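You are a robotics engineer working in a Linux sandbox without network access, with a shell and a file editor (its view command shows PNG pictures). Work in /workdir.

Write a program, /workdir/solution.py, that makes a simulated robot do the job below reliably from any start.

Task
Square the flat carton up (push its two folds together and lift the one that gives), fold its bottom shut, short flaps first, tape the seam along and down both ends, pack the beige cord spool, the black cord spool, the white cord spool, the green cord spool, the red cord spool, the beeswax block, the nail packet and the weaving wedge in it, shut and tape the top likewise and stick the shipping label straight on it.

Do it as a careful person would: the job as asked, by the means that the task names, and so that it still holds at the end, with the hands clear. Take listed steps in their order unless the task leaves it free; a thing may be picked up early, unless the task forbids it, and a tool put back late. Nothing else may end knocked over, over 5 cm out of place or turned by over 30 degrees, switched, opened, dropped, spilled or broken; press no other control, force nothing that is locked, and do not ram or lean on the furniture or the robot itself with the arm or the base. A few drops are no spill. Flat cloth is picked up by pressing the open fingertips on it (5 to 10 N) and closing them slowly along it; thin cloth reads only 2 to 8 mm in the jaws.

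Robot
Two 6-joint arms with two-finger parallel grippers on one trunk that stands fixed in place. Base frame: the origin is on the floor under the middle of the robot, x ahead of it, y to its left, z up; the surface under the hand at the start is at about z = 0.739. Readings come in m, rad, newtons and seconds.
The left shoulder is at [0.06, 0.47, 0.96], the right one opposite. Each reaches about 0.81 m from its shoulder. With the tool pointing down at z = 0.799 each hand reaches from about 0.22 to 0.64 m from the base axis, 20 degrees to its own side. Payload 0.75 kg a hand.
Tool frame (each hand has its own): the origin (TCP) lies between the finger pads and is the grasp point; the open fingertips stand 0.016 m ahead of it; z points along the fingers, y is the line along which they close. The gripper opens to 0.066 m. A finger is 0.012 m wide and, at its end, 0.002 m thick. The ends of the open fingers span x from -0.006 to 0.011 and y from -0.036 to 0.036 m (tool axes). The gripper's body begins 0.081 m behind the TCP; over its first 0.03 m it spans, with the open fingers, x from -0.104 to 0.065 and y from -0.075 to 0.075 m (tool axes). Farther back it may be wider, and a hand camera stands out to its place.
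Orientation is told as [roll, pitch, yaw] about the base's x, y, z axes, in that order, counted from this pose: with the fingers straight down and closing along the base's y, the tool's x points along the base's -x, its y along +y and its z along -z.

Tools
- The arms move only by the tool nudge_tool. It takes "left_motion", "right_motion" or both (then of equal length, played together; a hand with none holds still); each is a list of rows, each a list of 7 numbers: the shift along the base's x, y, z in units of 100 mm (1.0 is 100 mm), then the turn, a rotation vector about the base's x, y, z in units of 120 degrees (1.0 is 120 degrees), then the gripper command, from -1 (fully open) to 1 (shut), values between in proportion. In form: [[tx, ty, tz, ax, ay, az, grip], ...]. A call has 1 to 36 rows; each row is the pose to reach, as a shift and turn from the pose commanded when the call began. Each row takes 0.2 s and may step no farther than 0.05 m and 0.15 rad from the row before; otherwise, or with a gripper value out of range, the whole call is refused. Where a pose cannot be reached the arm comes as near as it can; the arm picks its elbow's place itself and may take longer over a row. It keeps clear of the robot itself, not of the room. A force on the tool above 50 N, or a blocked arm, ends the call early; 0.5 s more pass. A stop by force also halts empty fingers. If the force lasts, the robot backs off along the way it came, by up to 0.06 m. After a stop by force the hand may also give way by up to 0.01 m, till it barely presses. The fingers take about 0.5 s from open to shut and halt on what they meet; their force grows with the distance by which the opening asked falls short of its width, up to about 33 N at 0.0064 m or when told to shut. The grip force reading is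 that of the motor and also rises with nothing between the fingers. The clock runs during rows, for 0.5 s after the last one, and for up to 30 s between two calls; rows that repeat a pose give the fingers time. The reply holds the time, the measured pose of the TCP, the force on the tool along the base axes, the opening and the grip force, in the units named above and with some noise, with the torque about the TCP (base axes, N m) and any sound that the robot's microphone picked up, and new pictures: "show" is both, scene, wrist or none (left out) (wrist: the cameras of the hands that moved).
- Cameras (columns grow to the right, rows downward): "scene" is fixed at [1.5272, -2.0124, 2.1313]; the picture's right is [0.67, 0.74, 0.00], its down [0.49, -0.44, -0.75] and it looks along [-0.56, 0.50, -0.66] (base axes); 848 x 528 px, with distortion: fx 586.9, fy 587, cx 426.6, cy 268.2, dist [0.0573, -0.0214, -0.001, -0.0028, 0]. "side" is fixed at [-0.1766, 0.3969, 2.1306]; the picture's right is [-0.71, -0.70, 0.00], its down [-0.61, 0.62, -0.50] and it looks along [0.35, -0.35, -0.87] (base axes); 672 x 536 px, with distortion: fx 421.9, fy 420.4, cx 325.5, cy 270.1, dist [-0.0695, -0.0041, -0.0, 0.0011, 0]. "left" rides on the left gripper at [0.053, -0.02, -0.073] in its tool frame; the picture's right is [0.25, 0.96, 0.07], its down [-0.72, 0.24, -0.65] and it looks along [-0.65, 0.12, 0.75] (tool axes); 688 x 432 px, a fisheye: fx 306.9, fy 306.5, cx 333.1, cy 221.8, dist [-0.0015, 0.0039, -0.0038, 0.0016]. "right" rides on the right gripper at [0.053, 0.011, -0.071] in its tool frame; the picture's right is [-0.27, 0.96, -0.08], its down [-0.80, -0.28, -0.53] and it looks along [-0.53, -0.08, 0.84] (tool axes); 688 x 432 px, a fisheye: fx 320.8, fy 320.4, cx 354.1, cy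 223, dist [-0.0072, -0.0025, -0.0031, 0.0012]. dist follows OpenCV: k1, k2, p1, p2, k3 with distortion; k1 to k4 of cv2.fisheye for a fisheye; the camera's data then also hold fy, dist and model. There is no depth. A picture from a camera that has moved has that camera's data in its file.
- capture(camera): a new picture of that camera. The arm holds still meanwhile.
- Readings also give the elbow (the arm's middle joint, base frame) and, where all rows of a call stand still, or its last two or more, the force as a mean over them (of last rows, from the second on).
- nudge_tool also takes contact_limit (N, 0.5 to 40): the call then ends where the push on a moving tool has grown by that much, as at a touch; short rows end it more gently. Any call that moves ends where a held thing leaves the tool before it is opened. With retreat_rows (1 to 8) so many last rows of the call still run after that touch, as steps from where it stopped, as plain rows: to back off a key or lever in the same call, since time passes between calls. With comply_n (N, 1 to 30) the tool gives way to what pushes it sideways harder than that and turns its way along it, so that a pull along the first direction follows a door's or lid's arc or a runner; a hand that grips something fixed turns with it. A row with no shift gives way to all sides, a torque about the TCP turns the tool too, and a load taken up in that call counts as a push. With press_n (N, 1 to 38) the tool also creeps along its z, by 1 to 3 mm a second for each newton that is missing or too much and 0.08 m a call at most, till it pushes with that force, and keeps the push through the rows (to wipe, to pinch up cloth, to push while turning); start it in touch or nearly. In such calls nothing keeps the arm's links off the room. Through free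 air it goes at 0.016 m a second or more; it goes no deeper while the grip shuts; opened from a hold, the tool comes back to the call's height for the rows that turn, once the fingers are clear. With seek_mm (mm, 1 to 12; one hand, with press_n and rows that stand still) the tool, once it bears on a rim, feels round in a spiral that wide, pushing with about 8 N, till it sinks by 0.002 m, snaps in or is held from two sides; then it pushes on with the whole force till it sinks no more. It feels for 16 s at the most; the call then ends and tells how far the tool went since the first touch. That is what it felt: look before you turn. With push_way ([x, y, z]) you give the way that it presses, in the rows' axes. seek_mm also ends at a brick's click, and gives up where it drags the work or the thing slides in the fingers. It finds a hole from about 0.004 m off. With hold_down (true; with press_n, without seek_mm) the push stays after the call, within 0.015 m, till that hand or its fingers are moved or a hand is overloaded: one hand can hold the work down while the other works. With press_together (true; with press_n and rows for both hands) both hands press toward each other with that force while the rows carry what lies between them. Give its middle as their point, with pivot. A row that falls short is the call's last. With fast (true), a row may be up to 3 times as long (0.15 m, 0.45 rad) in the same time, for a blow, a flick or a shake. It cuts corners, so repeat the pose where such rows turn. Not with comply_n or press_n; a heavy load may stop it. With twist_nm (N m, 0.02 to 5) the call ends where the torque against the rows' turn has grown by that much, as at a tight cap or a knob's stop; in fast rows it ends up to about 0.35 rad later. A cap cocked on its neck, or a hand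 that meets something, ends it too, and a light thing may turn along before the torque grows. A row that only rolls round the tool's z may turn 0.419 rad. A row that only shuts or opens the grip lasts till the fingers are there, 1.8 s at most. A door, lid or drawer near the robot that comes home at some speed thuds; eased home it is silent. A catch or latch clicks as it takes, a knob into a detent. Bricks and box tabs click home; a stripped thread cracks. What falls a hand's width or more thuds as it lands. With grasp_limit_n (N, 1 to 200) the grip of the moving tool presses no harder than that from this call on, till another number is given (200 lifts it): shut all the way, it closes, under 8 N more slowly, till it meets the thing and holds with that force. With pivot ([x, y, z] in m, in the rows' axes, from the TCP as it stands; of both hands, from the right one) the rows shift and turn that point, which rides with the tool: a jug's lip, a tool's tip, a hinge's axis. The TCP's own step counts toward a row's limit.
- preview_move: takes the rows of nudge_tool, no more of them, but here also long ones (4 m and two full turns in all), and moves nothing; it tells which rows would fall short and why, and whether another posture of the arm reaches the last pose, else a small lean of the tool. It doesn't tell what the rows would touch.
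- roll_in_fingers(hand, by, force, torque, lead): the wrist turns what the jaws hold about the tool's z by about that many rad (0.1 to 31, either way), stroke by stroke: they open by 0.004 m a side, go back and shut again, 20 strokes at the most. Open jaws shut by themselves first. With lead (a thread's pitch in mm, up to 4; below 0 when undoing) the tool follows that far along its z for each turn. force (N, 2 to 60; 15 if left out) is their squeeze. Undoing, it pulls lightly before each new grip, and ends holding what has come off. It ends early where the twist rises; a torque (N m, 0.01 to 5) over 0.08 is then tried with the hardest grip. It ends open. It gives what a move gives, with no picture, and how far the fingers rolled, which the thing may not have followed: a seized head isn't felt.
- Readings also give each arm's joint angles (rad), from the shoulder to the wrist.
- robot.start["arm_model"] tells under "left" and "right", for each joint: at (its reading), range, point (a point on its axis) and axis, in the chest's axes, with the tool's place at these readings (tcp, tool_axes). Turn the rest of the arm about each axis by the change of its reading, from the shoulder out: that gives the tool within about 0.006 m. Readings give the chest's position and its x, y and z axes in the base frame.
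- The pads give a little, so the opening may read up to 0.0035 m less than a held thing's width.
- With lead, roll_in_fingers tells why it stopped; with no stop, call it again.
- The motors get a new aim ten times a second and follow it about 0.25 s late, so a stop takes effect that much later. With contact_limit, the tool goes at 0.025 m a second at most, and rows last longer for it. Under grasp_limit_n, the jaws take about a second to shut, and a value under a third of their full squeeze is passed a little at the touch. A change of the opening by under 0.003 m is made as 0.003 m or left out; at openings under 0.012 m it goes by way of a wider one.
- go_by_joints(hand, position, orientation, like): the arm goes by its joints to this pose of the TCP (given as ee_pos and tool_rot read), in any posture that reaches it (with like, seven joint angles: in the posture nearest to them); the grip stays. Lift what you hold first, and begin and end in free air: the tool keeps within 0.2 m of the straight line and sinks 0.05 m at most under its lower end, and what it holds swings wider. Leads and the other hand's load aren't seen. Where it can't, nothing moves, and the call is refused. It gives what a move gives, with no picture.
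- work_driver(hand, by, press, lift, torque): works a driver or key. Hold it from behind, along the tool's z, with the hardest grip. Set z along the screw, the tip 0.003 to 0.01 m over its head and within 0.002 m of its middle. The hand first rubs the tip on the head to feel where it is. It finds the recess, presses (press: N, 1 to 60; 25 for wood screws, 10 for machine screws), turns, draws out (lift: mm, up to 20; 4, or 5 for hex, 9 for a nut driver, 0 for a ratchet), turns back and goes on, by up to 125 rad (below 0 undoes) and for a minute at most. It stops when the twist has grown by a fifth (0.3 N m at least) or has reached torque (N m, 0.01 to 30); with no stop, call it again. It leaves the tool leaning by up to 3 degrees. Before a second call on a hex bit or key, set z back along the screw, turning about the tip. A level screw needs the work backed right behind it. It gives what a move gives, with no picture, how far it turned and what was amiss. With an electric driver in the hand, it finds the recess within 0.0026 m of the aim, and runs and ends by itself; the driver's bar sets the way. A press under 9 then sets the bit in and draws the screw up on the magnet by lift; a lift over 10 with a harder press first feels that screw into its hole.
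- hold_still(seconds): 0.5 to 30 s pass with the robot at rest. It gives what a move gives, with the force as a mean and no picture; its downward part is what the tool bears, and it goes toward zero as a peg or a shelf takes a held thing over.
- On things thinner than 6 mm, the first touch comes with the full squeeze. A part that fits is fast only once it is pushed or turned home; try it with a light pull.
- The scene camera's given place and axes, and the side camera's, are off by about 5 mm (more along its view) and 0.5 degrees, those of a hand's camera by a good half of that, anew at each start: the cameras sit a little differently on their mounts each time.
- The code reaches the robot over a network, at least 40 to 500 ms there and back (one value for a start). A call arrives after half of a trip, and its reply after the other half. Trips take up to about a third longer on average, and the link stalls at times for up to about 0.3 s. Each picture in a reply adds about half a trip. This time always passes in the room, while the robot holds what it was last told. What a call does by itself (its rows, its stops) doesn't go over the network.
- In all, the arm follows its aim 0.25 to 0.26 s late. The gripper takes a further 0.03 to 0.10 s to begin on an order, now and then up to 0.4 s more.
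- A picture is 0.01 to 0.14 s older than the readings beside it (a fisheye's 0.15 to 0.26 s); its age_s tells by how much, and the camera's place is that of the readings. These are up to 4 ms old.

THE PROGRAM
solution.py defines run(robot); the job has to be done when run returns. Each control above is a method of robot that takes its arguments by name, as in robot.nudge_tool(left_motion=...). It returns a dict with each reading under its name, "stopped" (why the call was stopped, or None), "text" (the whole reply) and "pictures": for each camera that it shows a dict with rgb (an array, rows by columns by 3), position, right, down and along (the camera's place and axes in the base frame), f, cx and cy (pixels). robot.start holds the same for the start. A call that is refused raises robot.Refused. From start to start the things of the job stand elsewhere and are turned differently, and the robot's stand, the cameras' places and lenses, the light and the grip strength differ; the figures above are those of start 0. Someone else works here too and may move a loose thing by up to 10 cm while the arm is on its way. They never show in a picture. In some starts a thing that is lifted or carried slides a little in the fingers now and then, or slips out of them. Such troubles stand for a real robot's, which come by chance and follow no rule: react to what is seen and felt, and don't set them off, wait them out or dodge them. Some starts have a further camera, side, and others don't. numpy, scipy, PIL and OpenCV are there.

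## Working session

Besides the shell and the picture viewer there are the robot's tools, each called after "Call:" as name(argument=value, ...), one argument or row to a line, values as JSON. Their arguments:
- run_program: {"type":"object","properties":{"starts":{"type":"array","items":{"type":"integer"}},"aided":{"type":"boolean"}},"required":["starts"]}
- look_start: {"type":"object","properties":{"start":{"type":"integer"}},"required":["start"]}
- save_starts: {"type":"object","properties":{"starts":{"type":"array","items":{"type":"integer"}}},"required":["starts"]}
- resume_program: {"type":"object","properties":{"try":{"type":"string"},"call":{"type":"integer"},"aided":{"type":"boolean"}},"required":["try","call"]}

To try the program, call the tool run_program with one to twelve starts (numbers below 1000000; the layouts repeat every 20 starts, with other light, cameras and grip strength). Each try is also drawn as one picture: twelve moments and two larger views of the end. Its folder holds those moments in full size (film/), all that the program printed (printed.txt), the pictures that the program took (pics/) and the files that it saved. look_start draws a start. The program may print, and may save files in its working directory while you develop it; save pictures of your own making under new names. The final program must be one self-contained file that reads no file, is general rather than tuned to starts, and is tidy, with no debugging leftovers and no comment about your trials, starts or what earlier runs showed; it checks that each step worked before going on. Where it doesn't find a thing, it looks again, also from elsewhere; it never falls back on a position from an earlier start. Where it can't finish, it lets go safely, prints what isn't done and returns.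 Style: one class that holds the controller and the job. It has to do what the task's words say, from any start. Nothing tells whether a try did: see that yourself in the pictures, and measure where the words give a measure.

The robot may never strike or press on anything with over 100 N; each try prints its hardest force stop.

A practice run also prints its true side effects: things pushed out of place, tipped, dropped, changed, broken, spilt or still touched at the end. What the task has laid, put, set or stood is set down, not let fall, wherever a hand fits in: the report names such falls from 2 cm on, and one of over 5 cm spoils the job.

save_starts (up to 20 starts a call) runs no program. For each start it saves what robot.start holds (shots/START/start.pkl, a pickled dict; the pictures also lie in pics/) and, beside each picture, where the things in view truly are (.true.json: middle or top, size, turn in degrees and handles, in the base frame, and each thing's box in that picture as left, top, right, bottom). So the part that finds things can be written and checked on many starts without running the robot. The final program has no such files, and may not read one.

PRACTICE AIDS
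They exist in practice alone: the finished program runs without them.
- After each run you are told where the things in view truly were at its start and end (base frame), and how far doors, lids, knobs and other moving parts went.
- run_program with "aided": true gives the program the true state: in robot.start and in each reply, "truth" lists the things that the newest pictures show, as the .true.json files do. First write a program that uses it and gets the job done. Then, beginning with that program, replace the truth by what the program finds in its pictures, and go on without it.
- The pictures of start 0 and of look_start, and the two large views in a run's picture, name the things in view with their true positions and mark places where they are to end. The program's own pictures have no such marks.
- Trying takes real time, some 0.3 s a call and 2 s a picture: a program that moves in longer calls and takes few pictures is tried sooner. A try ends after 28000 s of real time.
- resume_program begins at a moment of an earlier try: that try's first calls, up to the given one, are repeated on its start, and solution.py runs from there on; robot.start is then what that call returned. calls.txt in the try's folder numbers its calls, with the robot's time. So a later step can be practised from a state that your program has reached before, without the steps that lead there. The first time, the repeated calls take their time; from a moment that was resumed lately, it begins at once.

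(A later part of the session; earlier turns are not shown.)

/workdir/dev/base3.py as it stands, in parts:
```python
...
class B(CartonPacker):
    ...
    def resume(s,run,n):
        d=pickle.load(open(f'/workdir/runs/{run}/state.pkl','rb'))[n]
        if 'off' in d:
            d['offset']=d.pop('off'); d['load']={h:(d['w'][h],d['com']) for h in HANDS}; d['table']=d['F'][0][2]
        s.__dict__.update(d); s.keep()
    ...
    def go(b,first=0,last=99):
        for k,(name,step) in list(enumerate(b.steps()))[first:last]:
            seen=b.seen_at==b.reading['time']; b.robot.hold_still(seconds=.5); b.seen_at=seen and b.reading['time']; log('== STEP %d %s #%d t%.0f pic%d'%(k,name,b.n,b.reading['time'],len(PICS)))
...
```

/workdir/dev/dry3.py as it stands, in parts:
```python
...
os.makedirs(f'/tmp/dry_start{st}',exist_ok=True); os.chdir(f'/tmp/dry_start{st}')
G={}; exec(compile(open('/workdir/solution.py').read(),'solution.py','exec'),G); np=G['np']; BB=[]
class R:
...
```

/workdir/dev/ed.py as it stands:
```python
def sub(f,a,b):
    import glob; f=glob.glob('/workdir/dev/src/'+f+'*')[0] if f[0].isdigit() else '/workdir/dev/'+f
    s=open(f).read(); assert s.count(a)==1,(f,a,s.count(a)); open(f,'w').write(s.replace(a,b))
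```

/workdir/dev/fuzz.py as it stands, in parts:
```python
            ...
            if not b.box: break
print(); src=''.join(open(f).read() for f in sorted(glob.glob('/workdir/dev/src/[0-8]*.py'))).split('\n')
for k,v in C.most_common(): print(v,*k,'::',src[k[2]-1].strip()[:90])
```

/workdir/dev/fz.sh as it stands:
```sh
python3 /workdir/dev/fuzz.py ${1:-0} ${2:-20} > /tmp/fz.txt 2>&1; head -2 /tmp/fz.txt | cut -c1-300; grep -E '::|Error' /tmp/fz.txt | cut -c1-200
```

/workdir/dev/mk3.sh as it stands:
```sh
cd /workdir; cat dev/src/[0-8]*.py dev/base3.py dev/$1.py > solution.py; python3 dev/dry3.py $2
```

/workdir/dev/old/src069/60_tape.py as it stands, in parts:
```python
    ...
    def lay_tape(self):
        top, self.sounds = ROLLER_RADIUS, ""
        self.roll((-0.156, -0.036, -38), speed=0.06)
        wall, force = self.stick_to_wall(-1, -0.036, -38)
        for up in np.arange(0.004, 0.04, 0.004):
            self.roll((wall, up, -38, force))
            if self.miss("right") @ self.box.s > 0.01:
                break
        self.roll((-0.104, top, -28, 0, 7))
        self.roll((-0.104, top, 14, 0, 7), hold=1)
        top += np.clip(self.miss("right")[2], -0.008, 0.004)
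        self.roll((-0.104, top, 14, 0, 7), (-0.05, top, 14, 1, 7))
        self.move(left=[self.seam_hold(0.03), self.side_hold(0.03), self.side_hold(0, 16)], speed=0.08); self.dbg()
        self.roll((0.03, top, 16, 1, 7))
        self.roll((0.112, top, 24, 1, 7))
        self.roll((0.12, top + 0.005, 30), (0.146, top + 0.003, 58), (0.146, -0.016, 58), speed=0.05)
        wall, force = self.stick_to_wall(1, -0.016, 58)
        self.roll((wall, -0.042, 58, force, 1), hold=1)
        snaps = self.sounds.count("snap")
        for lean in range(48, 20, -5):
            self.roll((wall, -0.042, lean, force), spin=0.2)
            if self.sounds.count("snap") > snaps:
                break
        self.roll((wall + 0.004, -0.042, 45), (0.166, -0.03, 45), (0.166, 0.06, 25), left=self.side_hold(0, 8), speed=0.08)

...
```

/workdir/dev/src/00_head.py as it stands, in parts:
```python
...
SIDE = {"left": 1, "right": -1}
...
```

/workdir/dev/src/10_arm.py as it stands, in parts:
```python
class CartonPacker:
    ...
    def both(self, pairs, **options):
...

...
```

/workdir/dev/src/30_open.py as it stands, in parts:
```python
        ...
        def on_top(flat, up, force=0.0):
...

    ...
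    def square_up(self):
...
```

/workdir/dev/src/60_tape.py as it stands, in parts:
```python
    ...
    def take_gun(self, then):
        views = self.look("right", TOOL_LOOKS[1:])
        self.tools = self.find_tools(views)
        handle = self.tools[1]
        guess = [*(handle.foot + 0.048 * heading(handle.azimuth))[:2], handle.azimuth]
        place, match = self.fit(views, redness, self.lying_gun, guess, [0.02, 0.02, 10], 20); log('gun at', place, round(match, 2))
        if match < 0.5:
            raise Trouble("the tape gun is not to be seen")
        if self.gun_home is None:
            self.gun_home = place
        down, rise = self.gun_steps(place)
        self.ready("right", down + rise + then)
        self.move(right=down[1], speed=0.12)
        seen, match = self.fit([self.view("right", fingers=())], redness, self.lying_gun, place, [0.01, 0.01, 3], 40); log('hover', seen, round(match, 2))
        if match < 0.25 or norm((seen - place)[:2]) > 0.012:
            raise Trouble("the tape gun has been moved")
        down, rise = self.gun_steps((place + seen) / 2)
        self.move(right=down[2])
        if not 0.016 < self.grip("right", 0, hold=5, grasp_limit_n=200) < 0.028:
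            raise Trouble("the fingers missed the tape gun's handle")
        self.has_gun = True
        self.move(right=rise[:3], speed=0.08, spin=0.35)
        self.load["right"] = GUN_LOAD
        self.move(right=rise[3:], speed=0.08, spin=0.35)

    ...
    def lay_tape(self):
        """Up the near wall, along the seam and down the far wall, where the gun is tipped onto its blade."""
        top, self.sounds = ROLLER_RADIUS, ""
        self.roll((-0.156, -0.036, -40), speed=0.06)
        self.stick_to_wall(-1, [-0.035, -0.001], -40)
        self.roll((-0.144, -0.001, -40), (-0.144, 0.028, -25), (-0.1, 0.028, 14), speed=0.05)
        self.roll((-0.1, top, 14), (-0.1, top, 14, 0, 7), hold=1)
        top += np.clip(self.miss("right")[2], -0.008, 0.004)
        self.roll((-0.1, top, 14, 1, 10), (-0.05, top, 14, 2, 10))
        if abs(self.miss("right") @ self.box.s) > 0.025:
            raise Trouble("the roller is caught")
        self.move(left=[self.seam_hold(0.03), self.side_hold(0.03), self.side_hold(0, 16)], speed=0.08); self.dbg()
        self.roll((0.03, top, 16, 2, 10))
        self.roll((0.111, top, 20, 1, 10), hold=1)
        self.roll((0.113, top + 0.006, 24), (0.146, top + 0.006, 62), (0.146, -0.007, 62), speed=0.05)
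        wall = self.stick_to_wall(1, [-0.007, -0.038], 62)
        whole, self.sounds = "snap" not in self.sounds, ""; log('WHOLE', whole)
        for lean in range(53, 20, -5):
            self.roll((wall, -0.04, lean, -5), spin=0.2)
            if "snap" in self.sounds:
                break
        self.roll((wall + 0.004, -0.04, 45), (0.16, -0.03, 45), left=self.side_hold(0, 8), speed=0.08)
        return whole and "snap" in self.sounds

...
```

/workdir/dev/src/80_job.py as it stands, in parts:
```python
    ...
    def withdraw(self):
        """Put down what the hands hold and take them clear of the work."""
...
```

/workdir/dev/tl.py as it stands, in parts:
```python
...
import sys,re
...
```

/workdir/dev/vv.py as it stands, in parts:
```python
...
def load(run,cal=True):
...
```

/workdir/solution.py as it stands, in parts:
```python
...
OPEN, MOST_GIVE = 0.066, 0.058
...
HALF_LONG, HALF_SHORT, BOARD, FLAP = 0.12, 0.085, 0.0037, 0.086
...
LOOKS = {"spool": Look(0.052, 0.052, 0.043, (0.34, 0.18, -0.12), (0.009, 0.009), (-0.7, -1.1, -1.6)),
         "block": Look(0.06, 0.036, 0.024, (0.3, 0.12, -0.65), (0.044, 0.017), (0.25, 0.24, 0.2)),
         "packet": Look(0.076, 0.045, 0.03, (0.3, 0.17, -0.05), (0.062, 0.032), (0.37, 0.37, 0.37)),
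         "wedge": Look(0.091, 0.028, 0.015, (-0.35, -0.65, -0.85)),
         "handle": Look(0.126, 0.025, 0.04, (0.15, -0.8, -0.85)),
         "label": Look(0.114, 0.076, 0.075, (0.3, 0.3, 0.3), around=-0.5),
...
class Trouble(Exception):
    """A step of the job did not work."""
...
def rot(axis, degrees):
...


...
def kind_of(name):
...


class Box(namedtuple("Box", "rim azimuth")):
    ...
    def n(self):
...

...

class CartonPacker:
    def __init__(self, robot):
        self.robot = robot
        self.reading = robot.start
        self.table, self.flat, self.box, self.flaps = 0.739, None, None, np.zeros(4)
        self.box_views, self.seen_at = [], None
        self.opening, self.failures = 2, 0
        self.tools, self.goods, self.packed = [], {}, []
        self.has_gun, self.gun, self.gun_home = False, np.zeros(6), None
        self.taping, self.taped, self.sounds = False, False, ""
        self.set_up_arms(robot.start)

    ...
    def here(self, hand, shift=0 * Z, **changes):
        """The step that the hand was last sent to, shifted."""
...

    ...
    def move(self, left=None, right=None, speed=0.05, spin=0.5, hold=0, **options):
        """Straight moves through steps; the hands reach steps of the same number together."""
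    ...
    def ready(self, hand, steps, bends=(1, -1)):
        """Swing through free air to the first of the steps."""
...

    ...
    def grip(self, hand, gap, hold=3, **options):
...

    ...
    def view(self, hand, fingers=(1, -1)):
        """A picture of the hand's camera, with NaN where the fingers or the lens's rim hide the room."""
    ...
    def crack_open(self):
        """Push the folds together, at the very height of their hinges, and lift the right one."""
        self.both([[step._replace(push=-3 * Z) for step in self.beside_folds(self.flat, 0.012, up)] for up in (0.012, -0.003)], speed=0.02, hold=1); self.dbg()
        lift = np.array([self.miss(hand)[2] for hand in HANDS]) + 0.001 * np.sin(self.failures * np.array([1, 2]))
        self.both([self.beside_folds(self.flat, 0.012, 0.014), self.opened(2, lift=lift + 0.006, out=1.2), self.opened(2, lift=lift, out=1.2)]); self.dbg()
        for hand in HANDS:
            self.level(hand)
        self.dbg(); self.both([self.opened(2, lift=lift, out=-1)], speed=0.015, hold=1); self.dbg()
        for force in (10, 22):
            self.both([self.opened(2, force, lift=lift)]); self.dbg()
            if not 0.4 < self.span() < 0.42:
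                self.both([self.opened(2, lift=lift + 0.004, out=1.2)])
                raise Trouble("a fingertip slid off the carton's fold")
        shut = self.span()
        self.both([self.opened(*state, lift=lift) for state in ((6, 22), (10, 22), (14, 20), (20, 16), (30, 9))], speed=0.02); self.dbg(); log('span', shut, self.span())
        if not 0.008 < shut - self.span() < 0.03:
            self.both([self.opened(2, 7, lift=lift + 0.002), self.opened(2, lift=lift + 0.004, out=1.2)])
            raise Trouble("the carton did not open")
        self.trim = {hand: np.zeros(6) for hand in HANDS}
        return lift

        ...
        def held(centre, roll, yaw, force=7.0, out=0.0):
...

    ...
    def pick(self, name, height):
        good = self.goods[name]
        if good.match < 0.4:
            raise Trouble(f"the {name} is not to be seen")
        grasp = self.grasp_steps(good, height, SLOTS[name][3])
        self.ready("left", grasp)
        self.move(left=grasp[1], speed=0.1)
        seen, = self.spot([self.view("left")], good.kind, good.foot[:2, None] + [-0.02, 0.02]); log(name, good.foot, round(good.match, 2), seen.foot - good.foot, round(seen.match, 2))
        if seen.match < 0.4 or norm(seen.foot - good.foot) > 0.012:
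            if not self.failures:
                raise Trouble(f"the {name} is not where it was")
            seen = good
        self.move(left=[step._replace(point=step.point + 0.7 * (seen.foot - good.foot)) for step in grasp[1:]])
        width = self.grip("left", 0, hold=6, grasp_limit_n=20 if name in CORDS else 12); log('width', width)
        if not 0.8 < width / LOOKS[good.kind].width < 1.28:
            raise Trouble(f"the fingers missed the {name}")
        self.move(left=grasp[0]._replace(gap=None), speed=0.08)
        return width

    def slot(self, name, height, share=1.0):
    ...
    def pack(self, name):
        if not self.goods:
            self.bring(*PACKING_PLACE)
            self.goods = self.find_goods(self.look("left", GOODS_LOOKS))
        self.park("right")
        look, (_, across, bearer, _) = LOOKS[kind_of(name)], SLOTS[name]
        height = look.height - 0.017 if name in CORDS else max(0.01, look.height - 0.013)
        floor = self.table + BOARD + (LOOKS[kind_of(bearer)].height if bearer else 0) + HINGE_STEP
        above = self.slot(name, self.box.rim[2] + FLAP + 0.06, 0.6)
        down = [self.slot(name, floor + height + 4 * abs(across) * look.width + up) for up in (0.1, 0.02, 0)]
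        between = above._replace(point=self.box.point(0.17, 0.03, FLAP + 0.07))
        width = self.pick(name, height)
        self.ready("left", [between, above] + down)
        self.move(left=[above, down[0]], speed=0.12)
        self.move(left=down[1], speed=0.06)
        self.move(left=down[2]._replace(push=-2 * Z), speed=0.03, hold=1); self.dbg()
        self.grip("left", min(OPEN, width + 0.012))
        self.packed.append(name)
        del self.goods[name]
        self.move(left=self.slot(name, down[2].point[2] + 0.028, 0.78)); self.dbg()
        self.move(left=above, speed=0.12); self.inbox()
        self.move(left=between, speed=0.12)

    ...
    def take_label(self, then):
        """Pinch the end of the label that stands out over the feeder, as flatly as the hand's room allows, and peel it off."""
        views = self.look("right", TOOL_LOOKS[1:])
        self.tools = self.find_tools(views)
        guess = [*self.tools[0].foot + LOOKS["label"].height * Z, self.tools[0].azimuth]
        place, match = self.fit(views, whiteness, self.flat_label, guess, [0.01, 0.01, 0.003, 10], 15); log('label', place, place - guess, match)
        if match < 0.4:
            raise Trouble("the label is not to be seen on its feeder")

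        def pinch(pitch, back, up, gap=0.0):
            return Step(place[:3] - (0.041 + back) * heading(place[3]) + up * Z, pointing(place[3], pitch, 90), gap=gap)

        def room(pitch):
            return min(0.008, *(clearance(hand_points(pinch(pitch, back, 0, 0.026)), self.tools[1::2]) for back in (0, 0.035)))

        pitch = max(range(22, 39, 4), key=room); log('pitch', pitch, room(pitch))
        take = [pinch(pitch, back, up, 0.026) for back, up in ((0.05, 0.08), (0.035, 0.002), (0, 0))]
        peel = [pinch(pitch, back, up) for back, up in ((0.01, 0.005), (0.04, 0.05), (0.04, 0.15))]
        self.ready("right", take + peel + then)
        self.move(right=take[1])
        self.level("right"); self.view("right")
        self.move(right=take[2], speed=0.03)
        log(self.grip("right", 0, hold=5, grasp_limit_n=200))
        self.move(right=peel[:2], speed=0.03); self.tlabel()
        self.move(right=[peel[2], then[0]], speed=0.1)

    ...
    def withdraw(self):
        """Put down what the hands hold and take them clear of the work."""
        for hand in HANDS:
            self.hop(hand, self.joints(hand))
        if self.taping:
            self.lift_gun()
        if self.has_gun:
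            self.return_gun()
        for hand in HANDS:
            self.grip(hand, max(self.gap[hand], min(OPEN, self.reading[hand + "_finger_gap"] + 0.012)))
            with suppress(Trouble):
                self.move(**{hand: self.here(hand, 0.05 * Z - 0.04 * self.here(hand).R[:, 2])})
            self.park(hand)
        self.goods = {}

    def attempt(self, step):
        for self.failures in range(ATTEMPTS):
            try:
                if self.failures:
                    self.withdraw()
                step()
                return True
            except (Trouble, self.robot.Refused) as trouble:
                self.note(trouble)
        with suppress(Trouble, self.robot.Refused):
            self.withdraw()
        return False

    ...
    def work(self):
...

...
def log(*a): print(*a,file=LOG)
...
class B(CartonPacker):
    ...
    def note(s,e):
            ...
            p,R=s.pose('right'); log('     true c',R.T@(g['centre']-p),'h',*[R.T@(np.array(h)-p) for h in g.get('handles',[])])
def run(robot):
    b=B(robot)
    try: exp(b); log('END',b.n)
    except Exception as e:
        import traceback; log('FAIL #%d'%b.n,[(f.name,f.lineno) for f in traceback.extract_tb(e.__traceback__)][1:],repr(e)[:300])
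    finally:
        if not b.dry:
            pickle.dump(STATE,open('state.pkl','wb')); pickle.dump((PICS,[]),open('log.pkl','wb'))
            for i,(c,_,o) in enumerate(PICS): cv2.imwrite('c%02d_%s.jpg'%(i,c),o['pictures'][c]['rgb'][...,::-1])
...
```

Call:
resume_program(
  try="069_start24",
  call=165,
  aided=true,
)

```text
start 24: the program ran to its end; ended at 668 s after 93 calls; force stops 1, the hardest at 50 N; side effects: none; picture: runs/076_start24/film.png
truly, at the start (base frame, m): flat carton middle [0.46, 0.073, 0.732], turned -108.0 degrees; beige cord spool middle [0.586, 0.422, 0.753], turned -78.0 degrees; flat carton inside top [0.417, 0.087, 0.819], turned -108.0 degrees; black cord spool middle [0.453, 0.315, 0.753], turned -35.0 degrees; white cord spool middle [0.36, 0.3, 0.753], turned 12.0 degrees; green cord spool middle [0.477, 0.423, 0.753], turned 86.0 degrees; red cord spool middle [0.365, 0.484, 0.753], turned 112.0 degrees; beeswax block middle [0.697, 0.434, 0.743], turned 111.0 degrees; nail packet middle [0.56, 0.25, 0.745], turned 82.0 degrees; weaving wedge middle [0.647, 0.249, 0.741], turned -84.0 degrees; shipping label middle [0.68, -0.277, 0.806], turned -112.0 degrees; flat carton back bottom flap middle [0.318, -0.059, 0.742], turned to 0.0 degrees (shut 90.0, open 0.0); flat carton back wall middle [0.407, -0.088, 0.742], turned to 178.0 degrees (shut 90.0, open 0.0); flat carton front bottom flap middle [0.37, 0.102, 0.732], turned to 0.0 degrees (shut 90.0, open 0.0); flat carton left bottom flap middle [0.385, 0.134, 0.739], turned to 0.0 degrees (shut 90.0, open 0.0); flat carton left wall middle [0.47, 0.107, 0.739], turned to 2.0 degrees (shut 90.0, open 0.0)
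truly, at the end (base frame, m): beige cord spool middle [0.586, 0.422, 0.753], turned -78.0 degrees; flat carton inside top [0.312, 0.006, 0.819], turned -77.0 degrees; black cord spool middle [0.453, 0.315, 0.753], turned -35.0 degrees; white cord spool middle [0.36, 0.3, 0.753], turned 12.0 degrees; green cord spool middle [0.477, 0.423, 0.753], turned 86.0 degrees; red cord spool middle [0.365, 0.484, 0.753], turned 112.0 degrees; beeswax block middle [0.697, 0.434, 0.743], turned 111.0 degrees; nail packet middle [0.56, 0.25, 0.745], turned 82.0 degrees; weaving wedge middle [0.647, 0.249, 0.741], turned -84.0 degrees; shipping label middle [0.68, -0.277, 0.806], turned -112.0 degrees; flat carton left wall middle [0.348, 0.051, 0.739], turned to 2.0 degrees (shut 90.0, open 0.0); flat carton back wall middle [0.393, -0.149, 0.742], turned to 178.0 degrees (shut 90.0, open 0.0); flat carton left bottom flap middle [0.26, 0.031, 0.739], turned to 0.0 degrees (shut 90.0, open 0.0); flat carton back bottom flap middle [0.302, -0.17, 0.742], turned to 0.2 degrees (shut 90.0, open 0.0); flat carton front bottom flap middle [0.264, -0.005, 0.733], turned to 0.2 degrees (shut 90.0, open 0.0); flat carton left top flap middle [0.436, 0.07, 0.739], turned to -0.0 degrees (shut 90.0, open 0.0)
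truly, parts that move: flat carton back bottom flap turns from 90 (shut) to 0 (open) degrees: 0 at the start, 0 to 0.2 on the way, 0.2 at the end; flat carton back wall turns from 90 (shut) to 0 (open) degrees: 178 at the start, 165.1 to 178 on the way, 178 at the end; flat carton front bottom flap turns from 90 (shut) to 0 (open) degrees: 0 at the start, 0 to 0.7 on the way, 0.2 at the end; flat carton left bottom flap turns from 90 (shut) to 0 (open) degrees: 0 at the start, 0 to 0.2 on the way, 0 at the end; flat carton left wall turns from 90 (shut) to 0 (open) degrees: 2 at the start, 2 to 14.9 on the way, 2 at the end; flat carton back top flap turns from 90 (shut) to 0 (open) degrees: 0.1 at the start, 0.1 to 0.1 on the way, 0.1 at the end; flat carton right top flap turns from 90 (shut) to 0 (open) degrees: 0.1 at the start, 0.1 to 0.1 on the way, 0.1 at the end; flat carton left top flap turns from 90 (shut) to 0 (open) degrees: 0 at the start, 0 to 0 on the way, -0 at the end
```

```bash
cd /workdir && cat runs/076_start24/log.txt | tr -s ' ' | sed 's/\[ /[/g' | cut -c1-260
```

```text
old6 [0 1] l[-11 18 22] r[-16 -9 31] [0 -2] l[2 -4 12] r[-14 -11 25] [-1 -2] l[3 -10 9] r[-13 -13 26] [-7 -2] l[3 -12 7] r[-11 -15 25] [-7 15] l[3 -11 7] r[-6 -13 20]
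old12 [0 0] l[-17 24 33] r[-15 -11 36] [1 -1] l[-2 3 18] r[-15 -14 35] [1 -3] l[2 -8 14] r[-15 -17 34] [-4 -3] l[3 -10 14] r[-15 -18 32] [-8 11] l[3 -12 12] r[-6 -14 27]
pad shut [0 0] l[-8 12 25] r[-12 -10 34] [1 -3] l[-1 -2 13] r[-16 -14 29] [1 -3] l[2 -8 12] r[-18 -19 33] [-4 -3] l[2 -10 9] r[-13 -18 28] [-4 11] l[2 -12 10] r[-7 -15 22]
pad open [0 0] l[-10 16 28] r[-12 -10 30] [1 -2] l[-2 1 14] r[-13 -14 25] [1 -4] l[0 -4 14] r[-16 -18 27] [-2 -4] l[1 -9 10] r[-13 -18 27] [-1 12] l[2 -10 10] r[-7 -16 21]
pad 55 [1 -1] l[-12 16 26] r[-16 -13 28] [1 -1] l[-12 19 28] r[-1 2 9] [1 -1] l[-13 18 29] r[5 7 4] [4 -5] l[-10 19 26] r[4 7 3] [10 -17] l[-9 20 28] r[4 7 3]
 TEXT #237: stopped in row 1 (left hand): the force on the tool passed its limit at 50 N (the readings are from after the stop); the commanded pose is now the measured one
old12x [0 0] l[-15 20 32] r[-10 -8 28]
pad55x [0 0] l[-12 16 26] r[-17 -13 28] [1 0] l[3 -2 7] r[5 4 4] [0 0] l[6 -6 4] r[8 3 3] [0 0] l[7 -5 4] r[7 3 4] [-12 1] l[7 -3 5] r[8 2 4]
END 258
```

```bash
cd /workdir && python3 - <<'E'
import sys; sys.path.insert(0,'/workdir/dev')
from ed import sub
sub('30','45 * SIDE[hand], 72)','45 * SIDE[hand], 68)')
sub('30','''        slide = [on_top(flat, 0.006, force) for flat in (self.flat, goal)] + [on_top(goal, 0.02)]
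''','''        slide = [on_top(flat, 0.011, force) for flat in (self.flat, goal)]
''')
sub('30','''        self.both(slide, speed=0.03); self.dbg()
''','''        self.both(slide, speed=0.03); self.dbg()
        self.both([on_top(goal, 0.018)], speed=0.003); self.dbg()
''')
sub('30','for force in (7, 10, 13)','for force in (4, 5, 7)')
E
cat > dev/f20.py <<'E'
def exp(b):
    b.resume('069_start24',165)
    if b.dry: return
    b.failures=1; b.withdraw(); b.box=None; b.square_up(); b.go(2,4)
E
sh dev/fz.sh 0 10; sh dev/mk3.sh f20 4
```

```text
dry END 165
```

Call:
resume_program(
  try="069_start24",
  call=165,
  aided=true,
)

```text
start 24: the program ran to its end; ended at 1137 s after 213 calls; force stops 0; side effects: none; picture: runs/077_start24/film.png
truly, at the start (base frame, m): flat carton middle [0.46, 0.073, 0.732], turned -108.0 degrees; beige cord spool middle [0.586, 0.422, 0.753], turned -78.0 degrees; flat carton inside top [0.417, 0.087, 0.819], turned -108.0 degrees; black cord spool middle [0.453, 0.315, 0.753], turned -35.0 degrees; white cord spool middle [0.36, 0.3, 0.753], turned 12.0 degrees; green cord spool middle [0.477, 0.423, 0.753], turned 86.0 degrees; red cord spool middle [0.365, 0.484, 0.753], turned 112.0 degrees; beeswax block middle [0.697, 0.434, 0.743], turned 111.0 degrees; nail packet middle [0.56, 0.25, 0.745], turned 82.0 degrees; weaving wedge middle [0.647, 0.249, 0.741], turned -84.0 degrees; shipping label middle [0.68, -0.277, 0.806], turned -112.0 degrees; flat carton back bottom flap middle [0.318, -0.059, 0.742], turned to 0.0 degrees (shut 90.0, open 0.0); flat carton back wall middle [0.407, -0.088, 0.742], turned to 178.0 degrees (shut 90.0, open 0.0); flat carton front bottom flap middle [0.37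, 0.102, 0.732], turned to 0.0 degrees (shut 90.0, open 0.0); flat carton left bottom flap middle [0.385, 0.134, 0.739], turned to 0.0 degrees (shut 90.0, open 0.0); flat carton left wall middle [0.47, 0.107, 0.739], turned to 2.0 degrees (shut 90.0, open 0.0)
truly, at the end (base frame, m): flat carton middle [0.304, -0.046, 0.867], turned -70.0 degrees; beige cord spool middle [0.586, 0.422, 0.753], turned -78.0 degrees; flat carton inside top [0.386, -0.017, 0.912], turned -70.0 degrees; black cord spool middle [0.453, 0.315, 0.753], turned -35.0 degrees; white cord spool middle [0.36, 0.3, 0.753], turned 12.0 degrees; green cord spool middle [0.477, 0.423, 0.753], turned 86.0 degrees; red cord spool middle [0.365, 0.484, 0.753], turned 112.0 degrees; beeswax block middle [0.697, 0.434, 0.743], turned 111.0 degrees; nail packet middle [0.56, 0.25, 0.745], turned 82.0 degrees; weaving wedge middle [0.647, 0.249, 0.741], turned -84.0 degrees; shipping label middle [0.68, -0.277, 0.806], turned -112.0 degrees; red tape gun middle [0.455, -0.451, 0.76], turned -12.0 degrees; flat carton right wall middle [0.427, -0.132, 0.867], turned to 89.6 degrees (shut 90.0, open 0.0); flat carton right bottom flap middle [0.412, -0.091, 0.914], turned to 90.0 degrees (shut 90.0, open 0.0); flat carton left wall middle [0.345, 0.098, 0.867], turned to 89.6 degrees (shut 90.0, open 0.0); flat carton right top flap middle [0.427, -0.132, 0.777], turned to 0.1 degrees (shut 90.0, open 0.0)
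truly, parts that move: flat carton back bottom flap turns from 90 (shut) to 0 (open) degrees: 0 at the start, 0 to 90.3 on the way, 90.2 at the end; flat carton back wall turns from 90 (shut) to 0 (open) degrees: 178 at the start, 45 to 178 on the way, 90.4 at the end; flat carton front bottom flap turns from 90 (shut) to 0 (open) degrees: 0 at the start, 0 to 90.3 on the way, 90.2 at the end; flat carton left bottom flap turns from 90 (shut) to 0 (open) degrees: 0 at the start, 0 to 97.9 on the way, 90 at the end; flat carton left wall turns from 90 (shut) to 0 (open) degrees: 2 at the start, 2 to 135 on the way, 89.6 at the end; flat carton back top flap turns from 90 (shut) to 0 (open) degrees: 0.1 at the start, 0.1 to 0.1 on the way, 0.1 at the end; flat carton right top flap turns from 90 (shut) to 0 (open) degrees: 0.1 at the start, 0.1 to 0.1 on the way, 0.1 at the end; flat carton left top flap turns from 90 (shut) to 0 (open) degrees: 0 at the start, 0 to 0 on the way, -0 at the end
```

```bash
cd /workdir && grep -v ' aim ' runs/077_start24/log.txt | tr -s ' ' | sed 's/\[ /[/g' | cut -c1-200; python3 dev/tl.py 077_start24:0
```

```text
flat [0.394 -0.081 0.73 -2.021 2. ] 0.45
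flat [0.389 -0.081 0.73 -1.915 15.466] 0.82
room [0.4 0.085 0.73 -0. ] 0.006
#185 L698 l [-4 -11 4] r [12 -12 1] 1 [0.349, 0.066, 0.821] -87.0 bW=178 lW=2
#186 L699 l [-1 3 -4] r [-1 0 -3] 0 [0.35, 0.072, 0.819] -88.0 bW=178 lW=2
flat [0.399 0.074 0.73 1.986 2. ] 0.92
#198 L727 l [0 0 4] r [-2 1 1] 0 [0.35, 0.072, 0.819] -88.0 lW=2 rW=2
#199 L729 l [2 -1 0] r [4 0 1] 0 [0.35, 0.072, 0.819] -88.0 lW=2 rW=2
#201 L732 l [2 -1 -1] r [5 1 1] 0 [0.35, 0.072, 0.819] -88.0 lW=2 rW=2
#202 L732 l [10 5 0] r [7 -6 -2] 0 [0.35, 0.069, 0.819] -88.0 bW=178 lW=2 rW=2
#203 L734 l [5 -1 0] r [3 0 -2] 0 [0.35, 0.069, 0.819] -88.0 bW=178 lW=2 rW=2
#204 L734 l [6 0 0] r [4 0 -2] 0 [0.351, 0.069, 0.82] -88.0 bW=178 lW=2 rW=2
#205 L739 l [8 2 4] r [1 4 1] 1 [0.352, 0.048, 0.821] -89.0 bW=149 lW=31 rW=31
span 0.41184713681285384 0.3955041632870727
#206 L779 l [3 1 1] r [-1 -1 -1] 1 [0.338, -0.029, 0.822] -90.0 bW=94 lW=86 rW=86
#207 L754 l [6 5 -6] r [2 -2 0] 47 [0.34, -0.137, 0.879] -91.0 bW=45 lW=135 rW=135
#209 L756 l [5 2 0] r [1 4 5] 0 [0.34, -0.04, 0.82] -90.0 
#210 L803 l [1 -1 -1] r [1 -1 1] 0 [0.338, -0.044, 0.819] -89.0 lW=88 rW=88
clamp 0.24875751632726098
#213 L807 l [6 2 0] r [4 0 2] 0 [0.341, -0.021, 0.82] -90.0 lW=81 rW=81
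#214 L809 l [2 -1 3] r [4 -2 -2] 90 [0.38, -0.024, 0.915] -63.0 
#215 L810 l [-1 1 5] r [-2 -1 -5] 90 [0.378, -0.02, 0.912] -63.0 
box [0.383, -0.019, 118.248, 89.308, -0.683, 0.46, 1.735, 2.105] 0.81
#227 L654 l [0 2 1] r [0 -1 -2] 90 [0.378, -0.02, 0.912] -63.0 
== STEP 2 fold the bottom #228 t673 pic8
#233 L845 l [0 4 -2] r [7 -5 -1] 90 [0.38, -0.021, 0.912] -63.0 lB=41 rB=35
#234 L846 l [0 0 3] r [2 0 2] 90 [0.38, -0.022, 0.912] -63.0 bW=89 lB=98 rB=97 rW=91
box [0.384, -0.018, 116.977, 91.039, 96.743, 0.665, 97.04, 2.071] 0.7
#241 L654 l [0 -1 3] r [-1 -1 -2] 90 [0.38, -0.023, 0.912] -63.0 bW=89 lB=98 rB=97
#243 L873 l [4 2 3] r [-1 1 1] 90 [0.384, -0.02, 0.912] -63.0 bW=89 fB=39 lB=98 rB=96
#244 L875 l [0 1 -5] r [-1 2 1] 90 [0.383, -0.02, 0.912] -63.0 fB=40 lB=86 rB=87 rW=91
#245 L876 l [0 1 -4] r [-1 1 -5] 90 [0.38, -0.022, 0.912] -63.0 bW=89 fB=88 rW=91
#248 L883 l [-3 -4 0] r [0 0 -5] 90 [0.379, -0.023, 0.912] -63.0 bB=51 fB=88 rB=91 rW=91
#249 L884 l [-3 -3 -2] r [-1 0 3] 90 [0.38, -0.022, 0.912] -63.0 bB=53 bW=89 fB=51 lB=88 rB=88
#250 L885 l [9 2 7] r [-1 0 3] 90 [0.368, -0.028, 0.911] -63.0 bB=85 bW=89 fB=78 rB=89
#251 L886 l [8 2 6] r [-1 0 3] 90 [0.368, -0.028, 0.911] -63.0 bB=86 bW=89 fB=78
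#252 L887 l [1 0 -4] r [-1 0 3] 90 [0.376, -0.024, 0.912] -63.0 bB=50 bW=89 fB=51 lB=88 rB=88
box [0.38, -0.022, 117.788, 90.069, 83.911, 50.888, 86.227, 49.4] 0.88
#264 L654 l [1 2 1] r [-1 -2 -1] 90 [0.376, -0.024, 0.912] -63.0 bB=50 fB=51 lB=88 rB=88 rW=91
== STEP 3 tape the bottom #265 t808 pic14
box [0.392, -0.001, 145.168, 89.346, 82.85, 46.568, 86.084, 49.667] 0.86
#282 L654 l [1 -1 -1] r [0 -1 1] 90 [0.387, -0.003, 0.912] -36.0 bB=49 fB=50 lB=87 rB=87
#284 L1087 l [-2 -2 4] r [0 -1 1] 90 [0.384, -0.007, 0.912] -36.0 
gun at [0.421 -0.454 -12.043] 0.98
hover [0.421 -0.455 -11.697] 0.8
gun [1. 2. -2.] [-1. -3. 1.] 0.69
#317 L1061 l [2 0 6] r [-4 0 -1] 90 [0.384, -0.007, 0.912] -36.0 
WHOLE True
SOUNDS snap
gun [1. 1. -2.] [-0. -3. 2.] 0.77
box [0.392, -0.002, 145.552, 89.043, 89.669, 87.142, 89.564, 87.567] 0.88
#354 L654 l [0 0 0] r [0 -1 -1] 90 [0.386, -0.003, 0.912] -36.0 
box [0.39, -0.016, 110.081, 88.957, 89.425, 87.63, 89.639, 87.502] 0.86
#372 L654 l [2 1 1] r [1 -1 -1] 90 [0.386, -0.017, 0.912] -70.0 
tape [82.0, 87.0, 88.0, 90.0, 92.0, 92.0, 96.0, 94.0, 93.0, 91.0, 90.0, 88.0, 87.0, 86.0, 73.0, 70.0]
END 378
077_start24:0
gun [1. 2. -2.] [-1. -3. 1.] 0.69
307  -166 40 m[-1 0 -1] t[-173 17 40] [-4 -1] r0 
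308 (-40,) -156 -36 m[0 1 1] t[-167 14 -38] [-4 -1] r0 
309 (-40,3) -136 -35 m[8 1 -7] t[-138 12 -45] [-4 -1] r0 
310 (-40,5) -128 -35 m[1 0 -8] t[-138 12 -46] [-4 -1] r0 
311 (-40,6.5) -128 -35 m[2 0 -7] t[-139 12 -48] [-4 -2] r1 
312 (-40,3) -128 -1 m[2 0 -7] t[-138 13 -13] [-5 -2] r1 
313 (-40,5) -126 -1 m[0 0 -10] t[-139 12 -17] [-4 -2] r2 
314 (14,) -100 28 m[1 -2 -4] t[-112 8 29] [-4 -2] r2 
315 (14,0,7) -100 12 m[1 -2 -8] t[-111 9 10] [-4 -2] r3 
316 (14,2,10) -50 4 m[0 -2 0] t[-60 5 10] [-3 -1] r5 
318 (16,2,10) 30 4 m[-3 0 -1] t[18 3 10] [-2 -1] r7 
319 (20,1,10) 111 4 m[-4 -1 -3] t[97 0 10] [-3 -1] r9 
320 (62,) 146 -7 m[6 0 -1] t[149 3 5] [-3 -1] r9 
321 (62,-3) 136 -7 m[1 1 -7] t[134 2 -3] [-2 -1] r9 
322 (62,-5) 137 -7 m[0 0 -6] t[136 2 -3] [-3 0] r10 
323 (62,-3) 137 -38 m[0 0 0] t[135 2 -27] [-3 -1] r10 
324 (62,-5) 137 -38 m[0 0 -1] t[136 2 -30] [-3 0] r10 
325 (62,-6.5) 137 -38 m[-1 1 -2] t[136 2 -30] [-2 0] r11 
326 (53,-5) 137 -40 m[-1 1 -7] t[135 2 -37] [-2 0] r0 
327 (48,-5) 137 -40 m[0 1 -6] t[134 1 -37] [-2 0] r0 
328 (43,-5) 137 -40 m[1 0 -7] t[134 2 -37] [-3 0] r0 S
329 (45,) 160 -30 m[2 0 3] t[160 0 -20] [-2 0] r0 S
```

```bash
cd /workdir && python3 - <<'E'
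import sys,json,glob; sys.path.insert(0,'/workdir/dev')
from ed import sub
s=open('dev/src/60_tape.py').read()
s=s.replace('(-0.1, ','(-0.098, ').replace('(0.111, top, 20','(0.113, top, 20').replace('(0.113, top + 0.006, 24)','(0.115, top + 0.006, 24)').replace('(0.146, -0.007, 62)','(0.146, -0.011, 62)').replace('[-0.007, -0.038]','[-0.011, -0.042]').replace('(wall, -0.04, lean, -5)','(wall, -0.042, lean, -5)').replace('(wall + 0.004, -0.04, 45)','(wall + 0.004, -0.042, 45)')
open('dev/src/60_tape.py','w').write(s)
sub('70','''        self.move(left=grasp[0]._replace(gap=None), speed=0.08)
        return width
''','''        self.held = name, [step._replace(gap=None) for step in (grasp[0], self.here("left"))]
        self.move(left=self.held[1][0], speed=0.08)
        return width

    def put_back(self):
        """Set the held good down where it was taken; one that slipped out over the carton is in it."""
        (name, way_down), self.held = self.held, None
        hand = self.here("left")
        if self.grip("left", 0) > 0.5 * LOOKS[kind_of(name)].width:
            self.move(left=self.here("left", -0.1 * hand.R[:, 2]))
            self.ready("left", way_down)
            self.move(left=way_down[1])
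        elif np.all(np.abs((hand.point - self.box.rim) @ rot(Z, self.box.azimuth))[:2] < [HALF_LONG, HALF_SHORT]):
            self.packed.append(name)
''')
sub('70','''        if not self.goods:
            self.bring''','''        if name in self.packed:
            return
        if not self.goods:
            self.bring''')
sub('70','''        self.grip("left", min(OPEN, width + 0.012))
        self.packed.append(name)
''','''        if self.reading["left_finger_gap"] < 0.5 * width:
            raise Trouble(f"the {name} slipped out of the fingers")
        self.held = None
        self.grip("left", min(OPEN, width + 0.012))
        self.packed.append(name)
''')
sub('80','''        if self.taping:''','''        if self.held:
            self.put_back()
        if self.taping:''')
sub('10','self.tools, self.goods, self.packed = [], {}, []','self.tools, self.goods, self.held, self.packed = [], {}, None, []')
from collections import Counter; C=Counter()
for f in glob.glob('shots/*/pics/*scene.true.json')+glob.glob('shots/*/*scene.true.json'):
    J=json.load(open(f)); J=J if isinstance(J,list) else J['things']
    for t in J:
        if 'carton' not in t['name']: C[t['name'].split()[-1],t.get('tilt')]+=1
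print(C)
E
cat > dev/final.py <<'E'
# builds the self-contained solution.py from dev/src
import re,glob,ast
s=''.join(open(f).read().rstrip('\n')+'\n\n' for f in sorted(glob.glob('/workdir/dev/src/[0-8]*.py')))
s=s.replace('class CartonPacker:\n\n','class CartonPacker:\n')
s=re.sub(r'\n\n\n(    \S)',r'\n\n\1',s)
s=s.replace('log(self.grip("right", 0, hold=5, grasp_limit_n=200))','self.grip("right", 0, hold=5, grasp_limit_n=200)').replace('; self.view("right")\n','\n')
s=s.replace('self.dbg(); ','')
s=re.sub(r'; (log\(|self\.(dbg|troll|inbox|tlabel)\().*','',s)
s=s.replace('self.note(trouble)','print(f"Trouble: {trouble}")')
s+='\ndef run(robot):\n    CartonPacker(robot).work()\n'
assert not re.search(r'(?<![\w.])log\(|dbg|troll|inbox|tlabel|\.note',s)
tree=ast.parse(s); names=[n.id for n in ast.walk(tree) if isinstance(n,ast.Name)]+[n.attr for n in ast.walk(tree) if isinstance(n,ast.Attribute)]
defs=[n.name for n in ast.walk(tree) if isinstance(n,(ast.FunctionDef,ast.alias))]
print('unused',[d for d in defs if d not in names and d not in('run','__init__','numpy')],[n for n in set(names) if n.isupper() and names.count(n)==1 and not hasattr(__import__('cv2'),n)],'lines',s.count('\n'),'longest',max(map(len,s.split('\n'))),'semicolons',len(re.findall(r'^[^"#\n]*;',s,re.M)))
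open('/workdir/solution.py','w').write(s)
E
python3 dev/final.py; sh dev/fz.sh 0 10; python3 -m pyflakes solution.py 2>&1 | head
```

```text
Counter({('spool', 0): 100, ('block', 0): 20, ('packet', 0): 20, ('wedge', 0): 20, ('label', 0): 20})

python3.13: No module named pyflakesTraceback (most recent call last):
  File "/workdir/dev/final.py", line 11, in <module>
    assert not re.search(r'(?<![\w.])log\(|dbg|troll|inbox|tlabel|\.note',s)
           ^^^^^^^^^^^^^^^^^^^^^^^^^^^^^^^^^^^^^^^^^^^^^^^^^^^^^^^^^^^^^^^^^
AssertionError
```

```bash
cd /workdir && grep -n "self.dbg();" dev/src/*.py | cut -c1-200; sed -i "s/^s=s.replace('self.dbg(); ','')/s=s.replace('  self.dbg(); ','  ')/; s/^assert not re.search(\(.*\),s)$/assert not re.search(\1,s),[l for l in s.split('\\\\n') if re.search(\1,l)]/" dev/final.py; python3 dev/final.py 2>&1 | tail -1 | cut -c1-600
```

```text
dev/src/30_open.py:66:        self.dbg(); self.both([self.opened(2, lift=lift, out=-1)], speed=0.015, hold=1); self.dbg()
dev/src/30_open.py:73:        self.both([self.opened(*state, lift=lift) for state in ((6, 22), (10, 22), (14, 20), (20, 16), (30, 9))], speed=0.02); self.dbg(); log('span', shut, self.span())
AssertionError: ["        log('tape', (np.array(contrasts) * 100).round().tolist())"]
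```

```bash
cd /workdir && sed -i "s/^s=s.replace('self.note/s=re.sub(r'\\\\n +log\\\\(.*','',s)\ns=s.replace('self.note/" dev/final.py; python3 dev/final.py 2>&1 | tail -1 | cut -c1-600
```

```text
unused [] [] lines 1318 longest 154 semicolons 0
```

Call:
run_program(
  starts=[29,30],
)

```text
start 29: the program ran to its end; ended at 1586 s after 658 calls; force stops 3, the hardest at 50 N; side effects: none; picture: runs/078_start29/film.png
truly, at the start (base frame, m): flat carton middle [0.423, 0.137, 0.739], turned -85.0 degrees; beige cord spool middle [0.469, 0.463, 0.76], turned -79.0 degrees; flat carton inside top [0.378, 0.133, 0.826], turned -85.0 degrees; black cord spool middle [0.366, 0.366, 0.76], turned -18.0 degrees; white cord spool middle [0.279, 0.354, 0.76], turned 27.0 degrees; green cord spool middle [0.259, 0.475, 0.76], turned 78.0 degrees; red cord spool middle [0.374, 0.445, 0.76], turned 101.0 degrees; beeswax block middle [0.48, 0.358, 0.75], turned -82.0 degrees; nail packet middle [0.577, 0.457, 0.754], turned -105.0 degrees; weaving wedge middle [0.544, 0.328, 0.748], turned -80.0 degrees; shipping label middle [0.602, -0.235, 0.813], turned -85.0 degrees; flat carton back bottom flap middle [0.342, -0.04, 0.749], turned to 0.0 degrees (shut 90.0, open 0.0); flat carton front bottom flap middle [0.329, 0.129, 0.739], turned to 0.0 degrees (shut 90.0, open 0.0); flat carton left bottom flap middle [0.33, 0.165, 0.746], turned to 0.0 degrees (shut 90.0, open 0.0); flat carton back wall middle [0.436, -0.033, 0.749], turned to 178.0 degrees (shut 90.0, open 0.0); flat carton left wall middle [0.42, 0.172, 0.746], turned to 2.0 degrees (shut 90.0, open 0.0)
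truly, at the end (base frame, m): flat carton middle [0.464, 0.032, 0.79], turned -59.0 degrees; beige cord spool middle [0.416, -0.101, 0.767], turned -149.0 degrees; flat carton inside top [0.389, -0.012, 0.745], turned -59.0 degrees; black cord spool middle [0.473, -0.058, 0.767], turned -104.0 degrees; white cord spool middle [0.328, 0.052, 0.767], turned 3.0 degrees; green cord spool middle [0.386, 0.085, 0.767], turned 15.0 degrees; red cord spool middle [0.421, 0.024, 0.765], turned 40.0 degrees; beeswax block middle [0.416, -0.041, 0.757], turned -59.0 degrees; nail packet middle [0.348, -0.029, 0.759], turned 119.0 degrees; weaving wedge middle [0.371, -0.037, 0.785], turned -62.0 degrees; shipping label middle [0.602, -0.235, 0.813], turned -85.0 degrees; red tape gun middle [0.468, -0.362, 0.766], turned 12.0 degrees; flat carton right top flap middle [0.433, -0.086, 0.861], turned to 56.2 degrees (shut 90.0, open 0.0)
truly, parts that move: flat carton back bottom flap turns from 90 (shut) to 0 (open) degrees: 0 at the start, 0 to 90.3 on the way, 90 at the end; flat carton front bottom flap turns from 90 (shut) to 0 (open) degrees: 0 at the start, 0 to 90.3 on the way, 90.1 at the end; flat carton left bottom flap turns from 90 (shut) to 0 (open) degrees: 0 at the start, 0 to 98.1 on the way, 89.7 at the end; flat carton back wall turns from 90 (shut) to 0 (open) degrees: 178 at the start, 45 to 178 on the way, 90.2 at the end; flat carton left wall turns from 90 (shut) to 0 (open) degrees: 2 at the start, 2 to 135 on the way, 89.8 at the end; flat carton right bottom flap turns from 90 (shut) to 0 (open) degrees: -0 at the start, -0 to 96.9 on the way, 89.7 at the end; flat carton back top flap turns from 90 (shut) to 0 (open) degrees: 0 at the start, 0 to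 4.1 on the way, 0.7 at the end; flat carton front top flap turns from 90 (shut) to 0 (open) degrees: 0 at the start, -0.1 to 0.5 on the way, 0.5 at the end
Trouble: the green cord spool is not where it was
Trouble: the short flaps are not held down
Trouble: stopped in row 24 (right hand): the force on the tool passed its limit at 50 N (the readings are from after the stop); the commanded pose is now the measured one
Trouble: stopped in row 24 (right hand): the force on the tool passed its limit at 50 N (the readings are from after the stop); the commanded pose is now the measured one
Trouble: stopped in row 2 (right hand): the force on the tool passed its limit at 50 N (the readings are from after the stop); the commanded pose is now the measured one
Not done: fold the top, tape the top, stick the label on

start 30: the program ran to its end; ended at 1370 s after 572 calls; force stops 2, the hardest at 50 N; side effects: none; picture: runs/078_start30/film.png
truly, at the start (base frame, m): flat carton middle [0.421, 0.127, 0.74], turned -89.0 degrees; beige cord spool middle [0.479, 0.467, 0.761], turned -77.0 degrees; flat carton inside top [0.377, 0.126, 0.827], turned -89.0 degrees; black cord spool middle [0.396, 0.337, 0.761], turned -78.0 degrees; white cord spool middle [0.279, 0.426, 0.761], turned -5.0 degrees; green cord spool middle [0.381, 0.427, 0.761], turned 43.0 degrees; red cord spool middle [0.304, 0.358, 0.761], turned 94.0 degrees; beeswax block middle [0.501, 0.351, 0.75], turned -89.0 degrees; nail packet middle [0.592, 0.419, 0.753], turned -74.0 degrees; weaving wedge middle [0.57, 0.318, 0.749], turned -63.0 degrees; shipping label middle [0.576, -0.256, 0.814], turned -89.0 degrees; flat carton back bottom flap middle [0.33, -0.044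, 0.75], turned to 0.0 degrees (shut 90.0, open 0.0); flat carton front bottom flap middle [0.328, 0.126, 0.74], turned to 0.0 degrees (shut 90.0, open 0.0); flat carton left bottom flap middle [0.331, 0.161, 0.747], turned to 0.0 degrees (shut 90.0, open 0.0); flat carton back wall middle [0.423, -0.043, 0.75], turned to 178.0 degrees (shut 90.0, open 0.0); flat carton left wall middle [0.421, 0.162, 0.747], turned to 2.0 degrees (shut 90.0, open 0.0)
truly, at the end (base frame, m): flat carton middle [0.507, 0.105, 0.791], turned -51.0 degrees; beige cord spool middle [0.45, -0.042, 0.769], turned -158.0 degrees; flat carton inside top [0.44, 0.05, 0.747], turned -51.0 degrees; black cord spool middle [0.528, 0.02, 0.769], turned -142.0 degrees; white cord spool middle [0.344, 0.09, 0.769], turned 17.0 degrees; green cord spool middle [0.415, 0.149, 0.769], turned 5.0 degrees; red cord spool middle [0.462, 0.102, 0.768], turned 65.0 degrees; beeswax block middle [0.467, 0.034, 0.756], turned -60.0 degrees; nail packet middle [0.404, 0.024, 0.759], turned -51.0 degrees; weaving wedge middle [0.411, 0.02, 0.784], turned -50.0 degrees; shipping label middle [0.576, -0.256, 0.814], turned -89.0 degrees; red tape gun middle [0.431, -0.377, 0.768], turned 11.0 degrees; flat carton left top flap middle [0.385, 0.117, 0.864], turned to 53.5 degrees (shut 90.0, open 0.0); label feeder middle [0.602, -0.256, 0.776], turned -89.0 degrees; flat carton left wall middle [0.362, 0.144, 0.791], turned to 89.8 degrees (shut 90.0, open 0.0); flat carton front top flap middle [0.507, 0.105, 0.885], turned to -0.9 degrees (shut 90.0, open 0.0)
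truly, parts that move: flat carton back bottom flap turns from 90 (shut) to 0 (open) degrees: 0 at the start, 0 to 90.3 on the way, 90 at the end; flat carton front bottom flap turns from 90 (shut) to 0 (open) degrees: 0 at the start, 0 to 90.3 on the way, 90 at the end; flat carton left bottom flap turns from 90 (shut) to 0 (open) degrees: 0 at the start, 0 to 97.5 on the way, 89.7 at the end; flat carton back wall turns from 90 (shut) to 0 (open) degrees: 178 at the start, 45 to 178 on the way, 90.2 at the end; flat carton left wall turns from 90 (shut) to 0 (open) degrees: 2 at the start, 2 to 135 on the way, 89.8 at the end; flat carton right bottom flap turns from 90 (shut) to 0 (open) degrees: -0 at the start, -0 to 99.4 on the way, 89.7 at the end; flat carton back top flap turns from 90 (shut) to 0 (open) degrees: 0 at the start, 0 to 3.8 on the way, 0.3 at the end; flat carton front top flap turns from 90 (shut) to 0 (open) degrees: 0 at the start, -0.9 to 0.6 on the way, -0.9 at the end
Trouble: the short flaps are not held down
Trouble: stopped in row 11 (right hand): the force on the tool passed its limit at 50 N (the readings are from after the stop); the commanded pose is now the measured one
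Trouble: a move fell short
Trouble: stopped in row 10 (right hand): the force on the tool passed its limit at 50 N (the readings are from after the stop); the commanded pose is now the measured one
Not done: fold the top, tape the top, stick the label on
```

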